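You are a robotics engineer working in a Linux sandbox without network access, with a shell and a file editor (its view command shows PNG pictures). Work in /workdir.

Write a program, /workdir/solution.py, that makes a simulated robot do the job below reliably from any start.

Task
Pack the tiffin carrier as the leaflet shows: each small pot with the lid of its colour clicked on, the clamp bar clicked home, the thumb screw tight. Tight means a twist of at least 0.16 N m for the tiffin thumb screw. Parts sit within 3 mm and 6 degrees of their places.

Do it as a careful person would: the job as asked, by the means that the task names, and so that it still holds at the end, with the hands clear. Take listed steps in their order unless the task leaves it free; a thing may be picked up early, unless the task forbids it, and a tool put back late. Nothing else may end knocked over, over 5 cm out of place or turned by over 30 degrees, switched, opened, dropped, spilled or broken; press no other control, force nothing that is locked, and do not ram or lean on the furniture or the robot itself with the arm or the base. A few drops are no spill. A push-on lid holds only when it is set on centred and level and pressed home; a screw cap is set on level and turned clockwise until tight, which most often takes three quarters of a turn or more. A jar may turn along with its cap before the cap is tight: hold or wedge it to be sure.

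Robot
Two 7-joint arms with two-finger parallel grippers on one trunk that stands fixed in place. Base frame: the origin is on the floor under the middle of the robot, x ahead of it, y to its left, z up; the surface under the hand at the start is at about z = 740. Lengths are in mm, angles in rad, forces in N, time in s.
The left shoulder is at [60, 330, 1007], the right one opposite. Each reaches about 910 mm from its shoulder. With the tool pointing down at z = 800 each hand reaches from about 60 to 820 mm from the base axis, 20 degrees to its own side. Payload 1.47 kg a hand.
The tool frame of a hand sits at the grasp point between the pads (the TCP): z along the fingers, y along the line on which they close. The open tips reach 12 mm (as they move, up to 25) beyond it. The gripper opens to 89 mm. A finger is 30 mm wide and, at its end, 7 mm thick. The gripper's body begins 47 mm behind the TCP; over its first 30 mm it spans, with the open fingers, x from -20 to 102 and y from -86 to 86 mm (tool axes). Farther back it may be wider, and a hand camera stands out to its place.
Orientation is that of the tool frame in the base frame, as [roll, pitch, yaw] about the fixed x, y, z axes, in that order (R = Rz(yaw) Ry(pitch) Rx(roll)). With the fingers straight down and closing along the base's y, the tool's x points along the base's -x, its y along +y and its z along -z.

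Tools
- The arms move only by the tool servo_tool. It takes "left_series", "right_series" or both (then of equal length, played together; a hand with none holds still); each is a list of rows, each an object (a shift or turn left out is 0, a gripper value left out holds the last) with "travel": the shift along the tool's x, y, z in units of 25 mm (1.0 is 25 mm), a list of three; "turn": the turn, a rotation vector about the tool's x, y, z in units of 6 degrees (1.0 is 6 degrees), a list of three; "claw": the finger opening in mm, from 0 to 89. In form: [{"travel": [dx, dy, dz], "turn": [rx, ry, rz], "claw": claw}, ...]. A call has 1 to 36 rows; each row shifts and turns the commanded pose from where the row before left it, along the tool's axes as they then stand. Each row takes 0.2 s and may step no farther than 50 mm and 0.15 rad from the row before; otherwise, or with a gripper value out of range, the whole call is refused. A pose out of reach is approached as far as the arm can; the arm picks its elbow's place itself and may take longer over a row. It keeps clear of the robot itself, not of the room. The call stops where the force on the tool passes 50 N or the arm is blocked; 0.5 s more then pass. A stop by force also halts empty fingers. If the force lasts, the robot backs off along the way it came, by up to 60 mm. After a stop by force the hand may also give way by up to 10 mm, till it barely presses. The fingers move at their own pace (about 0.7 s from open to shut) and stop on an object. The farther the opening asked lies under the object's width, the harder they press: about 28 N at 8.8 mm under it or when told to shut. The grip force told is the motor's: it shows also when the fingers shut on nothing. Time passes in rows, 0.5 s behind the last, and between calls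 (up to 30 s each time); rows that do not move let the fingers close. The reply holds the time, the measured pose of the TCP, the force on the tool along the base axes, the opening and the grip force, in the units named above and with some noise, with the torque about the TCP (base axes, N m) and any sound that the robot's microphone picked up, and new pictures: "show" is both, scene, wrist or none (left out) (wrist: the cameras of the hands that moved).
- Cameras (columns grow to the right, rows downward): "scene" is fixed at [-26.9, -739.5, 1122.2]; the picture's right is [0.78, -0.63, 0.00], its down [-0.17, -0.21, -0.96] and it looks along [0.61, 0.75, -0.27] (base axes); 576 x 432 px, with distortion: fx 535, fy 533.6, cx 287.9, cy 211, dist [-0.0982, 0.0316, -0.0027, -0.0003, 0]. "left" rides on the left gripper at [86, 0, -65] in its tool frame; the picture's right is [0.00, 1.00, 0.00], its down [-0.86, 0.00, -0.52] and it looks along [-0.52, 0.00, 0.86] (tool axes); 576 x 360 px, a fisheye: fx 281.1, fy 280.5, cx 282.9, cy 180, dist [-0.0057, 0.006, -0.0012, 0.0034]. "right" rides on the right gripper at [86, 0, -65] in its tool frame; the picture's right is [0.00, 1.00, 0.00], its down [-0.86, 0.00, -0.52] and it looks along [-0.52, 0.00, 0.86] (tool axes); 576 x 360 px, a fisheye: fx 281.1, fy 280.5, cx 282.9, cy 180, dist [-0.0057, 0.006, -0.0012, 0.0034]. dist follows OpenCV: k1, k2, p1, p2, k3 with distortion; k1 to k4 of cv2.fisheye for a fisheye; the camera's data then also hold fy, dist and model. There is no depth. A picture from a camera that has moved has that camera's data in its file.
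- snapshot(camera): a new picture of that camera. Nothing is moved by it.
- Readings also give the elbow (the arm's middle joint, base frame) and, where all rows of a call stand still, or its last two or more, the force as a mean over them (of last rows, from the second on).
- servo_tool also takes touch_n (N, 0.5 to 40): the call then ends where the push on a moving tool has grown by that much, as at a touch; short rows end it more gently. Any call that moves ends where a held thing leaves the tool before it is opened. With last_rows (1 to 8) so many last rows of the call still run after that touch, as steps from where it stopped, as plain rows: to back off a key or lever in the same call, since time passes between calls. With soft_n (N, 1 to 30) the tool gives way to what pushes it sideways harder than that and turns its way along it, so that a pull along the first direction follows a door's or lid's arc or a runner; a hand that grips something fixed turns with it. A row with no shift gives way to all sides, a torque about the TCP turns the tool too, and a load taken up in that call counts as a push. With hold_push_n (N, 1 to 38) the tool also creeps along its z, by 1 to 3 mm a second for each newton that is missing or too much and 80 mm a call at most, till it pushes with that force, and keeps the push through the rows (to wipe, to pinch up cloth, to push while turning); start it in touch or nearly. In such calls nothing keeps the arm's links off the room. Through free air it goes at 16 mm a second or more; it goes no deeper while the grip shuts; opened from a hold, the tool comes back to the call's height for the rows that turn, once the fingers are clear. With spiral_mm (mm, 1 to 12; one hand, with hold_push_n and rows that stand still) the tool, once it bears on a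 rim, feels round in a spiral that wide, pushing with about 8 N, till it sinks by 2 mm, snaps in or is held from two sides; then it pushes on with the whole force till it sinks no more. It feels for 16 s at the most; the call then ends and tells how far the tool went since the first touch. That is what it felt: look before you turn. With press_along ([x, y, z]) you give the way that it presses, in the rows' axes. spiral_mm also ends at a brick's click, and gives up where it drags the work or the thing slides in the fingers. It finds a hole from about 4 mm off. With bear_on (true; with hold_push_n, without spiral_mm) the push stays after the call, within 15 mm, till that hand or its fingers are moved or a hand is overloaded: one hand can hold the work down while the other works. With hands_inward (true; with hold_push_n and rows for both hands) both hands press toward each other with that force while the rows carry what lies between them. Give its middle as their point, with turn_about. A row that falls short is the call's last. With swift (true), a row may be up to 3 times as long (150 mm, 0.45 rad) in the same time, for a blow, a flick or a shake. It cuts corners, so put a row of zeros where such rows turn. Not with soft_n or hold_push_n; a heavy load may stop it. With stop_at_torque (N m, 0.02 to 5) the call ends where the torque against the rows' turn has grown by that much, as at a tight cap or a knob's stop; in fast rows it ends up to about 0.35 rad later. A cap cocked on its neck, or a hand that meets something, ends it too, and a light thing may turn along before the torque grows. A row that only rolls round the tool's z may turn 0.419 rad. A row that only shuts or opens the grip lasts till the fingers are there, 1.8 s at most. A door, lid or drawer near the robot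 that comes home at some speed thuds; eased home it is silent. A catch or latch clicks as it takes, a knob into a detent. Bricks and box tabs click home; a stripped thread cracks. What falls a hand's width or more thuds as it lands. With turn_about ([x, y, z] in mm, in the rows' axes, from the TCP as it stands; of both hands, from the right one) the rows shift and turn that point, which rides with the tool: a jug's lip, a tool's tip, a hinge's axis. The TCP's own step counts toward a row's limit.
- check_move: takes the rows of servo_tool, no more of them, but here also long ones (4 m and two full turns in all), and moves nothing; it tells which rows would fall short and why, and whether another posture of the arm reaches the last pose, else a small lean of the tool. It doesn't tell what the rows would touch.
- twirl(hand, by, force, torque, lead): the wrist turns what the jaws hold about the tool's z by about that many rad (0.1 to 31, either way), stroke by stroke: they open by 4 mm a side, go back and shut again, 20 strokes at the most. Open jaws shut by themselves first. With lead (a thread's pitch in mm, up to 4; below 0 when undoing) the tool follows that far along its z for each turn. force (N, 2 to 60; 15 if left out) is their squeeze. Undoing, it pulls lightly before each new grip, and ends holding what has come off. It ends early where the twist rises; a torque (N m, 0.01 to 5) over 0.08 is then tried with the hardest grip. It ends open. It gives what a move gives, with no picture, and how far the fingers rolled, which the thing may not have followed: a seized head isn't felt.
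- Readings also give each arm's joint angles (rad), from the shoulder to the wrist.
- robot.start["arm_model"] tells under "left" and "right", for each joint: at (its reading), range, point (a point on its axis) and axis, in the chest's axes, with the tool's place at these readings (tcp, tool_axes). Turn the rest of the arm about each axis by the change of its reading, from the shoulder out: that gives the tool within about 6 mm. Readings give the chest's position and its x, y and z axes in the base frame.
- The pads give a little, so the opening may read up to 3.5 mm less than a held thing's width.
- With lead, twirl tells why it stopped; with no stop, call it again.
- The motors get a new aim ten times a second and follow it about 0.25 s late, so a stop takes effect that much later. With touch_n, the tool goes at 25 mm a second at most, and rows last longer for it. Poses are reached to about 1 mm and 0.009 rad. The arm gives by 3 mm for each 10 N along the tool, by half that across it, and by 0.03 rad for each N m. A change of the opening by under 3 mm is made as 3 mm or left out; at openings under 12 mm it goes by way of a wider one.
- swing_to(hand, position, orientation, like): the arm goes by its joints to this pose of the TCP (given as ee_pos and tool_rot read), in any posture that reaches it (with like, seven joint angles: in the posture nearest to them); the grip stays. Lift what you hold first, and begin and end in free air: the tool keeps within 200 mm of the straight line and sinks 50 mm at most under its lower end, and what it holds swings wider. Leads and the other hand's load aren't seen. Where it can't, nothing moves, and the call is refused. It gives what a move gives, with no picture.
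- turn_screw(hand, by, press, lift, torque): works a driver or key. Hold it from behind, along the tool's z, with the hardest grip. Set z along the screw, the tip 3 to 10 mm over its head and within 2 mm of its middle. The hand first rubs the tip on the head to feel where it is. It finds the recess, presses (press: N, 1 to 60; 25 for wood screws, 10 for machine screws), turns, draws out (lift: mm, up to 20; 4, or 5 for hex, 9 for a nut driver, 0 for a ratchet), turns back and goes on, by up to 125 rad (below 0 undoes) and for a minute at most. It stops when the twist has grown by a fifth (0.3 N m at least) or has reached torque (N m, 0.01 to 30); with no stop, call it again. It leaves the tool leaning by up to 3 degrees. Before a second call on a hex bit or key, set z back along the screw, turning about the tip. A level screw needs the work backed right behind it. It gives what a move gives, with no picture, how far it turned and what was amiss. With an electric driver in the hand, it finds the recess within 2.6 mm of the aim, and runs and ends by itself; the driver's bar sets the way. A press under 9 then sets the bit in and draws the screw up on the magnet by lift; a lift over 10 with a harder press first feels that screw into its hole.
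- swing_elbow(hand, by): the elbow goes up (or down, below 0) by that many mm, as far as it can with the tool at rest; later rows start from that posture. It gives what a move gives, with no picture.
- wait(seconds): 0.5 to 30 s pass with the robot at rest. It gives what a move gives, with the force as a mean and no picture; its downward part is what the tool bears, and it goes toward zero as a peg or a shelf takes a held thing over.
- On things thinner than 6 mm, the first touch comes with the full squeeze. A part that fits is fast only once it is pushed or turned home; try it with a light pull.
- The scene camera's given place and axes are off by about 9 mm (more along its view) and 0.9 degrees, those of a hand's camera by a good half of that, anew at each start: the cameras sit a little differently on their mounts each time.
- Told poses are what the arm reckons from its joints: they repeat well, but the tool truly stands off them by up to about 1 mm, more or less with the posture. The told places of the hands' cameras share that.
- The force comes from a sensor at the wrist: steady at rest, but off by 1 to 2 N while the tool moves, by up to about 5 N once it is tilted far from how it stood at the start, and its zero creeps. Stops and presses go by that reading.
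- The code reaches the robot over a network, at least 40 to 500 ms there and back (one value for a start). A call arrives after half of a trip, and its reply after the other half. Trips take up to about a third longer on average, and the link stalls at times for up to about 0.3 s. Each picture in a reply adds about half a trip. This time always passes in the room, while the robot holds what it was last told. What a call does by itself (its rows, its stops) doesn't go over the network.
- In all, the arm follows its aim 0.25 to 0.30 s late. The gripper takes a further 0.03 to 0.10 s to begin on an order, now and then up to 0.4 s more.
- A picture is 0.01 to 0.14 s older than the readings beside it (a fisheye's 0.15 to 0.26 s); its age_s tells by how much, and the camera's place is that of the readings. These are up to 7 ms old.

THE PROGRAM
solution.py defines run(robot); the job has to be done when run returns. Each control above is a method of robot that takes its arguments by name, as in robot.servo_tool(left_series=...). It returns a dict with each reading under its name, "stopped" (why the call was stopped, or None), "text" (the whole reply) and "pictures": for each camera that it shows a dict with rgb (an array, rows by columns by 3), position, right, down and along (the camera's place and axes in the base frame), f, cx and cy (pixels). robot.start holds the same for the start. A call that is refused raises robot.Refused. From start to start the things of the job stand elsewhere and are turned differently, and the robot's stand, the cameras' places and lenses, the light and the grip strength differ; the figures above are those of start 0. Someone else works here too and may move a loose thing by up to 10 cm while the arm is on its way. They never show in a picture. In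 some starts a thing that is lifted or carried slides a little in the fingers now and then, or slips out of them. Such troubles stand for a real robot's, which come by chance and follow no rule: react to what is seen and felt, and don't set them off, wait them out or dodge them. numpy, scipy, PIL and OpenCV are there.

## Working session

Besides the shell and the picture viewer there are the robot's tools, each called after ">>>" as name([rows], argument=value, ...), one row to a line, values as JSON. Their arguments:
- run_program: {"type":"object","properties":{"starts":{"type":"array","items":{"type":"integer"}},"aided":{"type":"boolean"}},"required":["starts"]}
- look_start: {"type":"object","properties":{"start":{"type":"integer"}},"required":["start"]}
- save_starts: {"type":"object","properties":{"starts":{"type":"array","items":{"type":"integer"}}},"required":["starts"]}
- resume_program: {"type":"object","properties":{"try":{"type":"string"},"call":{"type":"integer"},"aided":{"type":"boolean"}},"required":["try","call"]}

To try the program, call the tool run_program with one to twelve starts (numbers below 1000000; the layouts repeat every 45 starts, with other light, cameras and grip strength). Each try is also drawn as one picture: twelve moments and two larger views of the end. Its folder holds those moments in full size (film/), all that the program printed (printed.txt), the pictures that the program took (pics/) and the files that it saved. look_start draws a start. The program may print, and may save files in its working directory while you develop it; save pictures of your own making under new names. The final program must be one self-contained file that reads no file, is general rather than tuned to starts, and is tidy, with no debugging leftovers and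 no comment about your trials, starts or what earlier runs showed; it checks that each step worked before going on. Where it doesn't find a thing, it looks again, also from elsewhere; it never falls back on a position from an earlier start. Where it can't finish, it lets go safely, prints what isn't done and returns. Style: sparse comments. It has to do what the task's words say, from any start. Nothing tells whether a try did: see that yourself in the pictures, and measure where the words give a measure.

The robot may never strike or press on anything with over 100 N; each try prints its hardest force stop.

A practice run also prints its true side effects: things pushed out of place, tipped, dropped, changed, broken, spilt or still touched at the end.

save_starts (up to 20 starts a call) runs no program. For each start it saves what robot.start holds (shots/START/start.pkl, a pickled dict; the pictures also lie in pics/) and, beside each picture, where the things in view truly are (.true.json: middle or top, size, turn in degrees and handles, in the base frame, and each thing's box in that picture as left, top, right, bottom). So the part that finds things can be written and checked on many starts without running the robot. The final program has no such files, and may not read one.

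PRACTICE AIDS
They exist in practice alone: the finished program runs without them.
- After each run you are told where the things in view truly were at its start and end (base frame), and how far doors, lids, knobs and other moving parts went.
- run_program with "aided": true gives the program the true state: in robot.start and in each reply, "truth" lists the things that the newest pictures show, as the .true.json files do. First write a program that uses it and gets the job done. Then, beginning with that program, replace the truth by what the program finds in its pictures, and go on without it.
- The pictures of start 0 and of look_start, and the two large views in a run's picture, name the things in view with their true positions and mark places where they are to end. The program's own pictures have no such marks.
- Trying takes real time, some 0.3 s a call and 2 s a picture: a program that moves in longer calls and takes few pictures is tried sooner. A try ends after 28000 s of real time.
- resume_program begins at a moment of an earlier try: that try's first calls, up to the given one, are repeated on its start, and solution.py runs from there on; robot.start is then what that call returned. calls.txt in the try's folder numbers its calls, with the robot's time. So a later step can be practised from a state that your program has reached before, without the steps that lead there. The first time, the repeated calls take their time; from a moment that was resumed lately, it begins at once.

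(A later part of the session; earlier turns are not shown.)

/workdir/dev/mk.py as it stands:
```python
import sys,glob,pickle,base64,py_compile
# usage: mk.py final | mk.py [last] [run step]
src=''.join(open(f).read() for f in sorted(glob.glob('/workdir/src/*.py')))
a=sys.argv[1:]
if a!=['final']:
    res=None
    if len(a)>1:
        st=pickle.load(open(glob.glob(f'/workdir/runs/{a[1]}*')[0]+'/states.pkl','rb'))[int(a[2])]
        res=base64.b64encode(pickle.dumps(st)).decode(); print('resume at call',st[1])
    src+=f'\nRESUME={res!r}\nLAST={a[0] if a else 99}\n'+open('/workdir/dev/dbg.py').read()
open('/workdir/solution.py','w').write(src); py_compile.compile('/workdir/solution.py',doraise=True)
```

```bash
cd /workdir && cat src/g_things.py src/h_scene.py
```

```text
# ---------------------------------------------------------------- things

YAWS = rad(np.arange(0, 360, 10))
Grasp = namedtuple('Grasp', 'p R opening direct cost')


class Thing:
    """A loose part. Its origin is the middle of its underside; depth is how far the finger tips go below its top."""
    free, loose, in_hand = 'xy', 'xyzab', 'xyzb'
    offset, round = 0.0, True

    def __init__(self, name, colour=None):
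        self.name, self.colour = name, colour
        self.p, self.R = None, np.eye(3)

    def take(self, fit):
        self.p, self.R = fit.p, fit.R

    def blocks(self):
        """Upright cylinders (x, y, top, radius) that hold it."""
        return [(*self.p[:2], self.p[2] + self.height + self.radius * norm(self.R[:2, 2]), self.radius)]

    def hull(self):
        return np.vstack([arc(self.radius + 2, z, 'step', spacing=self.radius / 4)[0] for z in (-1, self.height + 1)])

    def cue(self, views, points):
        return colour_map(views, points, self.colour, self.radius - 2, (2, self.height - 2))

    def share(self, views, colour, points):
        return average(views, [view.painted(colour) for view in views], points.reshape(1, -1, 3))[0]

    def likeness(self, views, fit):
        inside = fit.p + arc(0.75 * self.radius, self.height / 2, 'step')[0] @ fit.R.T
        return min(1.0, 3 * self.share(views, self.colour, inside))

    def fit(self, views, p, R=None, free=None, reaches=(8, 4, 2.5, 2)):
        return Fit(views, self.shape, p, R, free or self.free, reaches)

    def guesses(self, views, p, inside):
        """Fits for each way it may rest there: on the board, on the table, or tipped over the board's edge."""
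        fits = [self.fit(views, at(p, BOARD))] if inside > -12 else []
        if inside < 20 - self.radius:
            fits.append(self.fit(views, at(p, TABLE)))
        if -self.radius - 10 < inside < 15:
            fits.append(self.fit(views, at(p, BOARD - 4), free=self.loose).doubted())
        return fits

    def grasp(self, point, R, offset, depth, direct=True, cost=0.0, opening=None):
        opening = opening or self.width + 12
        return Grasp(point - R @ [offset, 0, tip_depth(self.width) - depth], R, opening, direct, cost)

    def grasps(self):
        top, tilt = self.p + self.R[:, 2] * self.height, align(UP, self.R[:, 2])
        for yaw in YAWS:
            yield self.grasp(top, tilt @ down(yaw), self.offset, self.depth)
            for lean in rad([-30, -15, 15, 30]):
                yield self.grasp(top, tilt @ down(yaw) @ turn([0, lean, 0]), -7 * np.sign(lean), self.depth - 2, False, 8 * abs(lean))


class Pot(Thing):
    radius, height, shape = 17.0, 24.0, staticmethod(pot_shape)
    width, squeeze, depth = 34.0, 29.0, 9.5


class Cap(Thing):
    radius, height, shape = 20.0, 11.6, staticmethod(cap_shape)
    width, squeeze, depth = 39.5, 33.0, 9.0


class Laddoo(Thing):
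    radius, height, shape, loose, in_hand = 17.0, 32.0, staticmethod(laddoo_shape), 'xyz', 'xyz'
    width, squeeze, depth = 32.3, 30.3, 19.5

    def cue(self, views, points):
        return colour_map(views, points, self.colour, 14, (15,))


class Lid(Thing):
    radius, height, shape, in_hand = 59.0, 26.0, staticmethod(lid_shape), 'xyzab'
    width, squeeze, depth = 24.0, 0.0, 13.5

    def blocks(self):
        return [(*self.p[:2], self.p[2] + 12 + 59 * norm(self.R[:2, 2]), 59), (*self.p[:2], self.p[2] + 26, 12)]

    def cue(self, views, points):
        return edge_maps(views, points, [arc(58.6, 7.2, 'step')])[0]

    def likeness(self, views, fit):
        rings = np.array([fit.p + arc(r, z, 'step', spacing=r / 3)[0][:16] @ fit.R.T for r, z in ((6, 25), (45, 9))])
        knob, plate = average(views, [view.colour[..., 0] for view in views], rings)
        return float(np.clip(2.5 * (1 - knob / (plate + 1)), 0, 1))


class Frame(Thing):
    radius, height, free, shape = 60.0, FRAME_HEIGHT, 'xyc', staticmethod(frame_shape())

    def cue(self, views, points):
        return edge_maps(views, points, [arc(58, BASE_HEIGHT, 'step')])[0]


class Tin(Thing):
    radius, height, free, shape, in_hand = 59.0, TIN_HEIGHT, 'xyc', staticmethod(tin_shape), 'xyzabc'
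    width, squeeze, depth, round = 5.7, 0.0, 16.0, False

    def blocks(self):
        return super().blocks() + [(*(self.p + self.R @ [end * 63, 0, 41]), 14) for end in (-1, 1)]

    def hull(self):
        return np.vstack([super().hull(), [(x, y, z) for x in (-73, 73) for y in (-13, 13) for z in (25, 40)]])

    def cue(self, views, points):
        return np.maximum(*(weight * edge_maps(views, points + UP * z, tin_rim(None))[0] for weight, z in ((1, 0), (0.8, 6))))

    def fit(self, views, p, R=None, free=None, reaches=(8, 4, 2.5, 2)):
        if R is not None:
            return super().fit(views, p, R, free, reaches)
        rim = Fit(views, tin_rim, p, None, free or 'xy', reaches)
        turns = np.array([(rim.R @ spin(yaw)).T for yaw in rad(np.arange(0, 180, 0.75))])
        lugs = np.array([(end * x, y, LUG_TOP) for end in (-1, 1) for x in range(63, 71) for y in (-10.8, 10.8)])
        best = ridges(views, rim.p + lugs @ turns, 4 * turns[:, 1:2]).argmax()
        return super().fit(views, rim.p, turns[best].T, (free or 'xy') + 'c', (2.5, 2))

    def likeness(self, views, fit):
        inside = fit.p + ground(UP * 36, 24) @ fit.R.T
        red, yellow = (self.share(views, colour, inside) for colour in ('red', 'yellow'))
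        if self.colour:
            return float(np.clip(3 * yellow if self.colour == 'yellow' else 3 * red - yellow, 0, 1))
        ways = np.array([fit.R @ heading(rad(angle)) for angle in (45, 135, 225, 315)])
        walls = fit.p + fit.R[:, 2] * 17 + ways[:, None] * np.arange(6, 45)[:, None]
        divided = np.clip(np.median(ridges(views, walls, 3.5 * np.roll(ways, 1, 0)[:, None])) / 0.06 - 0.3, 0, 1)
        return float(np.clip(1 - 3 * max(red, yellow), 0, 1) * (divided if 'divided' in self.name else 1 - divided))

    def grasps(self):
        """By the wall, about midway between the lugs."""
        for side in (-90, 90):
            for off in (0, -15, 15, -45, 45):
                angle = rad(side + off)
                rim = self.p + self.R @ at(56.2 * heading(angle), TIN_HEIGHT)
                for way in (-1, 1):
                    R = self.R @ down(angle + way * np.pi / 2)
                    yield self.grasp(rim, R, 0, self.depth, abs(off) < 20, abs(off) / 5, 20)


class Bar(Thing):
    radius, height, free, shape, in_hand = 69.0, 16.0, 'xyc', staticmethod(bar_shape), 'xyzbc'
    width, squeeze, depth, round = 21.9, 0.0, 13.0, False
    yaws = rad(np.arange(0, 180, 7.5))

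    def blocks(self):
        return [(*(self.p + self.R @ [x, 0, 16]), 15) for x in np.linspace(-58, 58, 7)]

    def hull(self):
        return np.array([(x, y, z) for x in (-70, 0, 70) for y in (-14, 14) for z in (0, 16)], float)

    def cue(self, views, points):
        return edge_maps(views, points + UP * 6, bar_shape(UP * 300), self.yaws).max(0)

    def likeness(self, views, fit):
        return 1.0

    def guesses(self, views, p, inside):
        maps = edge_maps(views, ground(p + UP * 6, 80), bar_shape(UP * 300), self.yaws)
        R = spin(self.yaws[maps[:, 40, 40].argmax()])
        fits = [self.fit(views, at(p, z), R, reaches=(5, 3, 2)) for z in (BOARD + 10, BOARD, TABLE)]
        best = max(fits, key=lambda fit: fit.score)
        return fits + [self.fit(views, best.p, best.R, 'xyzabc', (4, 2.5, 2)).doubted()]

    def grasps(self):
        for yaw in (0, np.pi):
            for lean in rad([0, -20, 20]):
                R = self.R @ down(yaw) @ turn([0, lean, 0])
                yield self.grasp(self.p + self.R[:, 2] * 16, R, 0, self.depth - 15 * abs(lean), not lean, 8 * abs(lean))


class Screw(Thing):
    """Its origin is the middle of its head, and its z points away from the shank."""
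    radius, height, free, shape = 16.0, 15.0, 'xyc', staticmethod(screw_shape)
    squeeze = 0.0
    upended = property(lambda self: self.R[2, 2] < -0.9)
    width = property(lambda self: 8.0 if self.upended else 29.7)

    def blocks(self):
        return [(*(self.p - self.R[:, 2] * s + UP * r), r) for s, r in ((0, 16), (18, 6), (27, 6))]

    def hull(self):
        return np.vstack([arc(r, z, 'step')[0] for r, z in ((17, 8), (17, -8), (6, -32))])

    def cue(self, views, points):
        return colour_map(views, points, self.colour, 11, (8, 18))

    def likeness(self, views, fit):
        return min(1.0, 1.5 * self.share(views, self.colour, fit.p - fit.R[:, 2] * np.arange(0, 29, 2)[:, None]))

    def guesses(self, views, p, inside):
        """Lying level, leaning on its tip, on its head or in its holder."""
        layers, fits = [view.painted(self.colour) for view in views], []
        for floor in [z for z, may in ((BOARD, inside > -12), (TABLE, inside < 10)) if may]:
            for height, slope in ((14.8, 0), (16.4, 0.445)):
                head = at(p, floor + height)
                ways = np.array([unit(heading(angle) + UP * slope) for angle in rad(np.arange(0, 360, 6))])
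                shank = average(views, layers, head - ways[:, None] * np.arange(12, 30, 1.5)[:, None])
                fits += [self.fit(views, head, align(UP, ways[best])) for best in peaks(shank, ways, 0.7, 2, 0.05)]
            fits.append(self.fit(views, at(p, floor + 7), DOWN, 'xy'))
        fits.append(self.fit(views, at(p, BOARD + 29), None, 'xy').doubted())
        best = max(fits, key=lambda fit: fit.score * self.likeness(views, fit))
        loose = self.fit(views, best.p, best.R, 'xyzabc', (6, 3, 2)).doubted()
        return fits + [loose] if norm(loose.p - best.p) < 8 else fits

    def grasps(self):
        """By the head with the camera on the head's side, so that a level hand sets it upright."""
        axis = self.R[:, 2]
        if abs(axis[2]) > 0.9:
            for yaw in YAWS:
                if self.upended:
                    yield self.grasp(self.p - 24 * axis, down(yaw) @ turn([0, rad(-35), 0]), -2, 4, False)
                else:
                    yield self.grasp(self.p, down(yaw), 0, 5)
            return
        for way in (-1, 1):
            for lean in rad([0, -25, -12, 15, 30, 45]):
                R = down(bearing(way * axis)) @ turn([0, lean, 0])
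                direct = way < 0 and np.arccos(axis[2]) - lean < rad(97)
                yield self.grasp(self.p, R, 7 * way, 6, direct, 8 * abs(lean))


# ---------------------------------------------------------------- the scene

MOUNT_SPREAD = np.array([0.01, 0.01, 0.01, 5, 5, 5, 0.01])


def facing(views, p, radius, least=0.3):
    """The views that best show what lies around a place."""
    ring = p + arc(radius, 10, 'step', spacing=radius / 3)[0][None]
    weights = np.array([view.read(view.clear, ring)[1].mean() for view in views])
    return [views[k] for k in np.argsort(-weights)[:8] if weights[k] > least]


def sighting(view, thing, p, R):
    """A fit in one view alone that bears with a camera not yet calibrated."""
    points = ground(at(p, BOARD), thing.radius + 34)
    cue = thing.cue([view], points) * (norm(points - at(p, BOARD), axis=-1) < 30)
    return thing.fit([view], points[np.unravel_index(cue.argmax(), cue.shape)], R, 'xy', (6, 3, 2))


def calibrate(arm, views, things, rough):
    """Adjusts the camera's mount till all its views agree on where the things are."""
    views = [view for view in views if view.arm is arm]
    for first in (rough, False, False):
        seen = []
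        for thing in things:
            fits = [sighting(view, thing, thing.p, thing.R) if first else thing.fit([view], thing.p, thing.R, 'xy', (4, 2))
                    for view in facing(views, thing.p, thing.radius)]
            marks = [mark for fit in fits for mark in fit.marks
                     if fit.score > 0.45 and fit.count > 30 and (first or norm(fit.p - thing.p) < 6)]
            if len(marks) > 1:
                seen.append((thing, marks))
        if not seen:
            return

        def misfit(x):
            arm.mount = x[:7] * MOUNT_SPREAD
            return np.concatenate([residuals(marks, spin(d[2] / 100) @ thing.R * (1 + d[3] / 100 * (1 - UP)), thing.p + at(d, 0))
                                   for (thing, marks), d in zip(seen, x[7:].reshape(-1, 4))])

        x = np.r_[arm.mount / MOUNT_SPREAD, np.zeros(4 * len(seen))]
        for scale in (4, 1.5) if first else (0.7,):
            x = adjust(misfit, x, scale, np.r_[np.ones(7), np.tile([1e-3, 1e-3, 0.1, 1], len(seen))])
        arm.mount = x[:7] * MOUNT_SPREAD
        for (thing, _), d in zip(seen, x[7:].reshape(-1, 4)):
            thing.p, thing.R = thing.p + at(d, 0), spin(d[2] / 100) @ thing.R


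@lru_cache
def hand_points(opening):
    """Points on the hand's outline in the tool frame."""
    half, tip = opening / 2, tip_depth(opening)
    link = np.interp(opening, [0, 26, 45, 89], [56, 63, 72, 87])
    boxes = [(-15, 15, half, half + 7, tip - 40, tip), (-4, 4, half, half + 12, tip - 40, tip - 8),
             (-10, 10, half, half + 32, tip - 52, tip - 38), (-8, 8, 0, link, -68, -42), (-25, 25, 0, 52, -80, -47),
             (-36, 36, 0, 52, -140, -80), (-56, -35, 0, 17, -120, -80), (30, 110, 0, 17, -100, -62), (-38, 38, 0, 38, -190, -140)]
    points = []
    for k, box in enumerate(boxes):
        axes = [np.linspace(a, b, int((b - a) / (8 if k < 2 else 18)) + 2) for a, b in np.reshape(box, (3, 2))]
        points.append(np.stack(np.meshgrid(*axes), -1).reshape(-1, 3))
    return np.vstack(points + [part * [1, -1, 1] for part in points])


class Scene:
    def __init__(self):
        self.frame, self.board = Frame('frame'), None
        self.tins = [Tin('rice tin'), Tin('dal tin', 'yellow'), Tin('egg curry tin', 'red'), Tin('divided tin')]
        self.pots = [Pot('pickle pot', 'red'), Pot('chutney pot', 'green')]
        self.caps = [Cap('pickle pot lid', 'red'), Cap('chutney pot lid', 'green')]
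        self.laddoos = [Laddoo('first laddoo', 'orange'), Laddoo('second laddoo', 'orange')]
        self.lid, self.bar, self.screw = Lid('lid'), Bar('clamp bar'), Screw('thumb screw', 'yellow')
        self.loose = self.tins + self.pots + self.caps + self.laddoos + [self.lid, self.bar, self.screw]
        self.packed = []

    @property
    def top(self):
        """The uppermost round part of the carrier."""
        return ([self.frame] + [thing for thing in self.packed if isinstance(thing, (Tin, Lid))])[-1]

    @property
    def level(self):
        return self.top.p[2] + (TIN_HEIGHT if isinstance(self.top, Tin) else 7)

    def pack(self, thing):
        if thing in self.loose:
            self.loose.remove(thing)
            self.packed.append(thing)

    def find_frame(self, views):
        points, best = ground([500, 70, BOARD], (320, 500)), (0.5, None)
        for peak in peaks(self.frame.cue(views, points), points, 80, 12, 0.12):
            for yaw in rad([-90, -102, -78]):
                fits = [sighting(view, self.frame, points[peak], spin(yaw)) for view in facing(views, points[peak], 58)]
                score = sum(fit.score * fit.count for fit in fits) / (sum(fit.count for fit in fits) + 60)
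                if score > best[0]:
                    best = score, max(fits, key=lambda fit: fit.score * fit.count)
        if best[1]:
            self.frame.take(best[1])
        return best[1] is not None

    def measure_board(self, views):
        self.board = Fit(views, board_shape, self.frame.p + self.frame.R @ BOARD_MIDDLE, self.frame.R, 'xyc', (8, 4, 2))
        wood = self.board.p + ground(np.zeros(3), BOARD_HALF - 20)[::6, ::6] @ self.board.R.T
        for arm in {view.arm for view in views}:
            tints, weights = zip(*(view.read(view.tint, wood) for view in views if view.arm is arm))
            arm.wood = np.median(np.array(tints)[np.array(weights) > 0.3], 0)

    def inside(self, p):
        """How far within the board's edge a place lies."""
        return (BOARD_HALF - np.abs((p - self.board.p) @ self.board.R)[..., :2]).min(-1)

    def blocks(self, but=(), fixtures=True):
        frame = self.frame
        blocks = [(*frame.p[:2], self.level + 20 * (self.top is self.lid), 60)]
        for end in (-1, 1):
            blocks += [(*(frame.p + frame.R @ [end * 63, 0, FRAME_HEIGHT]), 9),
                       (*at(frame.p + frame.R[:, 0] * end * 63, self.level), 15)]
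        if fixtures:
            blocks += [(*(self.board.p + self.board.R @ [x, y, z]), radius) for x, y, z, radius in FIXTURES]
        for thing in self.loose:
            if thing.p is not None and thing not in but:
                blocks += thing.blocks()
        return np.array(blocks)

    def clearance(self, points, blocks):
        """How much room these points have. The wall beyond the tins and the leaflet behind the board count too."""
        out = np.hypot(points[:, :1] - blocks[:, 0], points[:, 1:2] - blocks[:, 1]) - blocks[:, 3]
        local = (points - self.board.p) @ self.board.R
        return min(np.maximum(out, points[:, 2:] - blocks[:, 2] + 3).min(),
                   np.maximum(-self.inside(points), points[:, 2] - BOARD + 7).min(), points[:, 2].min() - TABLE + 7,
                   (BOARD_HALF[1] + 42 + 0.55 * local[:, 2] - local[:, 1]).min(), (BOARD_HALF[0] + 155 + local[:, 0]).min())

    def unpacked(self, view):
        """The view with the stack masked out."""
        levels = np.linspace(BOARD, self.level, 6)
        stack = np.vstack([at(self.frame.p, 0) + arc(60, z, 'step', spacing=15)[0] for z in levels])
        return view.without(stack) if self.packed else view

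    def rate(self, thing, views, fits):
        for fit in fits:
            fit.score *= thing.likeness(views, fit)
        return fits

    def candidates(self, thing, views, middle, half, count):
        """Fits of a thing around a place, away from the things already known."""
        points = ground(at(middle, BOARD), np.add(half, thing.radius))
        points[self.inside(points) < 0, 2] = TABLE
        cue, fits = thing.cue(views, points) * (np.abs(points - middle)[..., :2] <= half).all(-1), []
        for x, y, _, radius in self.blocks([thing], False):
            cue[np.hypot(points[..., 0] - x, points[..., 1] - y) < radius + (25 if thing.radius > 50 else 4)] = 0
        for peak in peaks(cue, points, min(1.6 * thing.radius, 80), count, 0.15):
            seen = facing(views, points[peak], thing.radius)
            if seen:
                fits += self.rate(thing, seen, thing.guesses(seen, points[peak], float(self.inside(points[peak]))))
        return fits

    def search(self, things, views, middle, half, least=0.38, count=6):
        """Looks for things afresh; the surest match of each size is settled first. Gives those not found."""
        missing = list(things)
        for kinds in ((Tin, Lid), (Pot, Cap, Laddoo, Screw), Bar):
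            offers = [(fit, thing) for thing in things if isinstance(thing, kinds)
                      for fit in self.candidates(thing, views, middle, half, count)]
            for fit, thing in sorted(offers, key=lambda offer: -offer[0].score):
                taken = any(norm((other.p - fit.p)[:2]) < 0.7 * (other.radius + thing.radius)
                            for other in things if isinstance(other, kinds) and other not in missing)
                if thing in missing and fit.score > least and not taken:
                    thing.take(fit)
                    missing.remove(thing)
        return missing

    def still_there(self, thing, view):
        fit, = self.rate(thing, [view], [thing.fit([view], thing.p, thing.R)])
        return fit.score > 0.38 and norm(fit.p - thing.p) < 6

    def refine(self, thing, views):
        inside = float(self.inside(thing.p))
        fits = [thing.fit(views, thing.p, thing.R)]
        if inside < 15 or isinstance(thing, Screw):
            fits += thing.guesses(views, at(thing.p, BOARD if inside > 0 else TABLE), inside)
        thing.take(max(self.rate(thing, views, fits), key=lambda fit: fit.score))

    def review(self, view, but):
        """Follows up the things that are no longer where they were."""
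        for thing in self.loose:
            if thing is not but and thing.p is not None and facing([view], thing.p, thing.radius, 0.65):
                if not self.still_there(thing, view):
                    self.search([thing], [view], thing.p, 120, 0.55, 3)

    def follow_carrier(self, views):
        """Measures the carrier's top ring again; False if it has been moved."""
        top = self.top
        ring = [arc(*{Frame: (58, BASE_HEIGHT, 'step'), Tin: (TIN_RADIUS, TIN_HEIGHT, 'ridge'), Lid: (58.6, 7.2, 'step')}[type(top)])]
        fit = Fit(views, lambda eye: ring, top.p, None, 'xy', (5, 3, 2))
        if fit.count < 45 or fit.score > 0.4 and norm(fit.p - top.p) < 4:
            if fit.count > 80 and top is not self.frame:
                top.p = fit.p
            return True
        points = ground(top.p, 170)
        for peak in peaks(edge_maps(views, points, ring)[0], points, 30, 3, 0.25):
            found = Fit(views, lambda eye: ring, points[peak])
            if found.score > max(0.55, fit.score + 0.15):
                shift = found.p - top.p
                for thing in [self.frame] + self.packed:
                    thing.p = thing.p + shift
                return norm(shift) < 4
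        return True

    def measure_frame(self, views):
        shape = frame_shape(self.level - BOARD if self.packed else 0)
        fit = Fit(views, shape, self.frame.p, self.frame.R, 'xyc', (6, 3, 2))
        if fit.score > 0.45 and fit.count > 40 and norm((fit.p - self.top.p)[:2]) < 4:
            self.frame.take(fit)
```

```bash
cd /workdir && python3 dev/mk.py && ls runs | tail -3
```

```text
019_start4
019_start6
019_start8
```

>>> run_program(starts=[1], aided=true)

```text
start 1: the program ran to its end; ended at 354 s after 180 calls; force stops 0; side effects: tf top is still touched; picture: runs/020_start1/film.png
truly, at the start (base frame, mm): rice tin middle [543.0, 249.0, 774.0], turned 177.0 degrees; dal tin middle [512.0, 433.0, 774.0], turned -154.0 degrees; egg curry tin middle [310.0, 513.0, 774.0], turned -103.0 degrees; divided tin middle [320.0, 265.0, 774.0], turned -90.0 degrees; chutney pot middle [267.0, 128.0, 764.0], turned 131.0 degrees; laddoo middle [288.0, -330.0, 768.0], turned 47.0 degrees; pickle pot middle [329.0, -164.0, 764.0], turned -161.0 degrees; laddoo middle [321.0, 9.0, 768.0], turned 168.0 degrees; tiffin lid middle [463.0, -56.0, 765.0], turned 86.0 degrees; chutney pot lid middle [247.0, 6.0, 758.0], turned 12.0 degrees; pickle pot lid middle [417.0, -276.0, 758.0], turned -28.0 degrees; tiffin clamp bar middle [485.0, -255.0, 770.0], turned -90.0 degrees; tiffin thumb screw middle [273.0, -255.0, 767.0], turned 116.0 degrees; tiffin frame middle [450.0, 90.0, 856.0], turned -90.0 degrees; tiffin parts board middle [400.0, 90.0, 757.0], turned -90.0 degrees; tiffin leaflet middle [737.0, 22.0, 873.0], turned -89.0 degrees
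truly, at the end (base frame, mm): rice tin middle [448.0, 91.0, 780.0], turned -91.0 degrees; dal tin middle [445.0, 90.0, 822.0], turned -91.0 degrees; egg curry tin middle [447.0, 90.0, 862.0], turned -91.0 degrees; divided tin middle [448.0, 89.0, 909.0], turned 89.0 degrees; chutney pot middle [267.0, 128.0, 764.0], turned 131.0 degrees; laddoo middle [288.0, -330.0, 768.0], turned 47.0 degrees; pickle pot middle [329.0, -164.0, 764.0], turned -161.0 degrees; laddoo middle [321.0, 9.0, 768.0], turned 168.0 degrees; tiffin lid middle [463.0, -56.0, 765.0], turned 86.0 degrees; chutney pot lid middle [247.0, 6.0, 758.0], turned 12.0 degrees; pickle pot lid middle [417.0, -276.0, 758.0], turned -28.0 degrees; tiffin clamp bar middle [485.0, -255.0, 770.0], turned -90.0 degrees; tiffin thumb screw middle [275.0, -254.0, 767.0], turned 26.0 degrees; tiffin frame middle [447.0, 90.0, 856.0], turned -91.0 degrees; tiffin parts board middle [400.0, 90.0, 757.0], turned -90.0 degrees; tiffin leaflet middle [737.0, 22.0, 873.0], turned -89.0 degrees
  !! TROUBLE 180 the divided tin does not go into its place
Traceback (most recent call last):
  File "solution.py", line 1544, in run
    try: _run(robot)
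         ~~~~^^^^^^^
  File "solution.py", line 1449, in run
    step(*args)
    ~~~~^^^^^^^
  File "solution.py", line 1531, in g
    r=f(*a)
  File "solution.py", line 1327, in stack
    self.put(lambda: (at(frame.p, level), frame.R @ half_turn), [964 - level, 10], 5, 3)
    ~~~~~~~~^^^^^^^^^^^^^^^^^^^^^^^^^^^^^^^^^^^^^^^^^^^^^^^^^^^^^^^^^^^^^^^^^^^^^^^^^^^^
  File "solution.py", line 1296, in put
    raise Trouble(f'the {hold.thing.name} does not go into its place')
<run_path>.Trouble: the divided tin does not go into its place

steps done 4 calls 180 shots 40 399s
```

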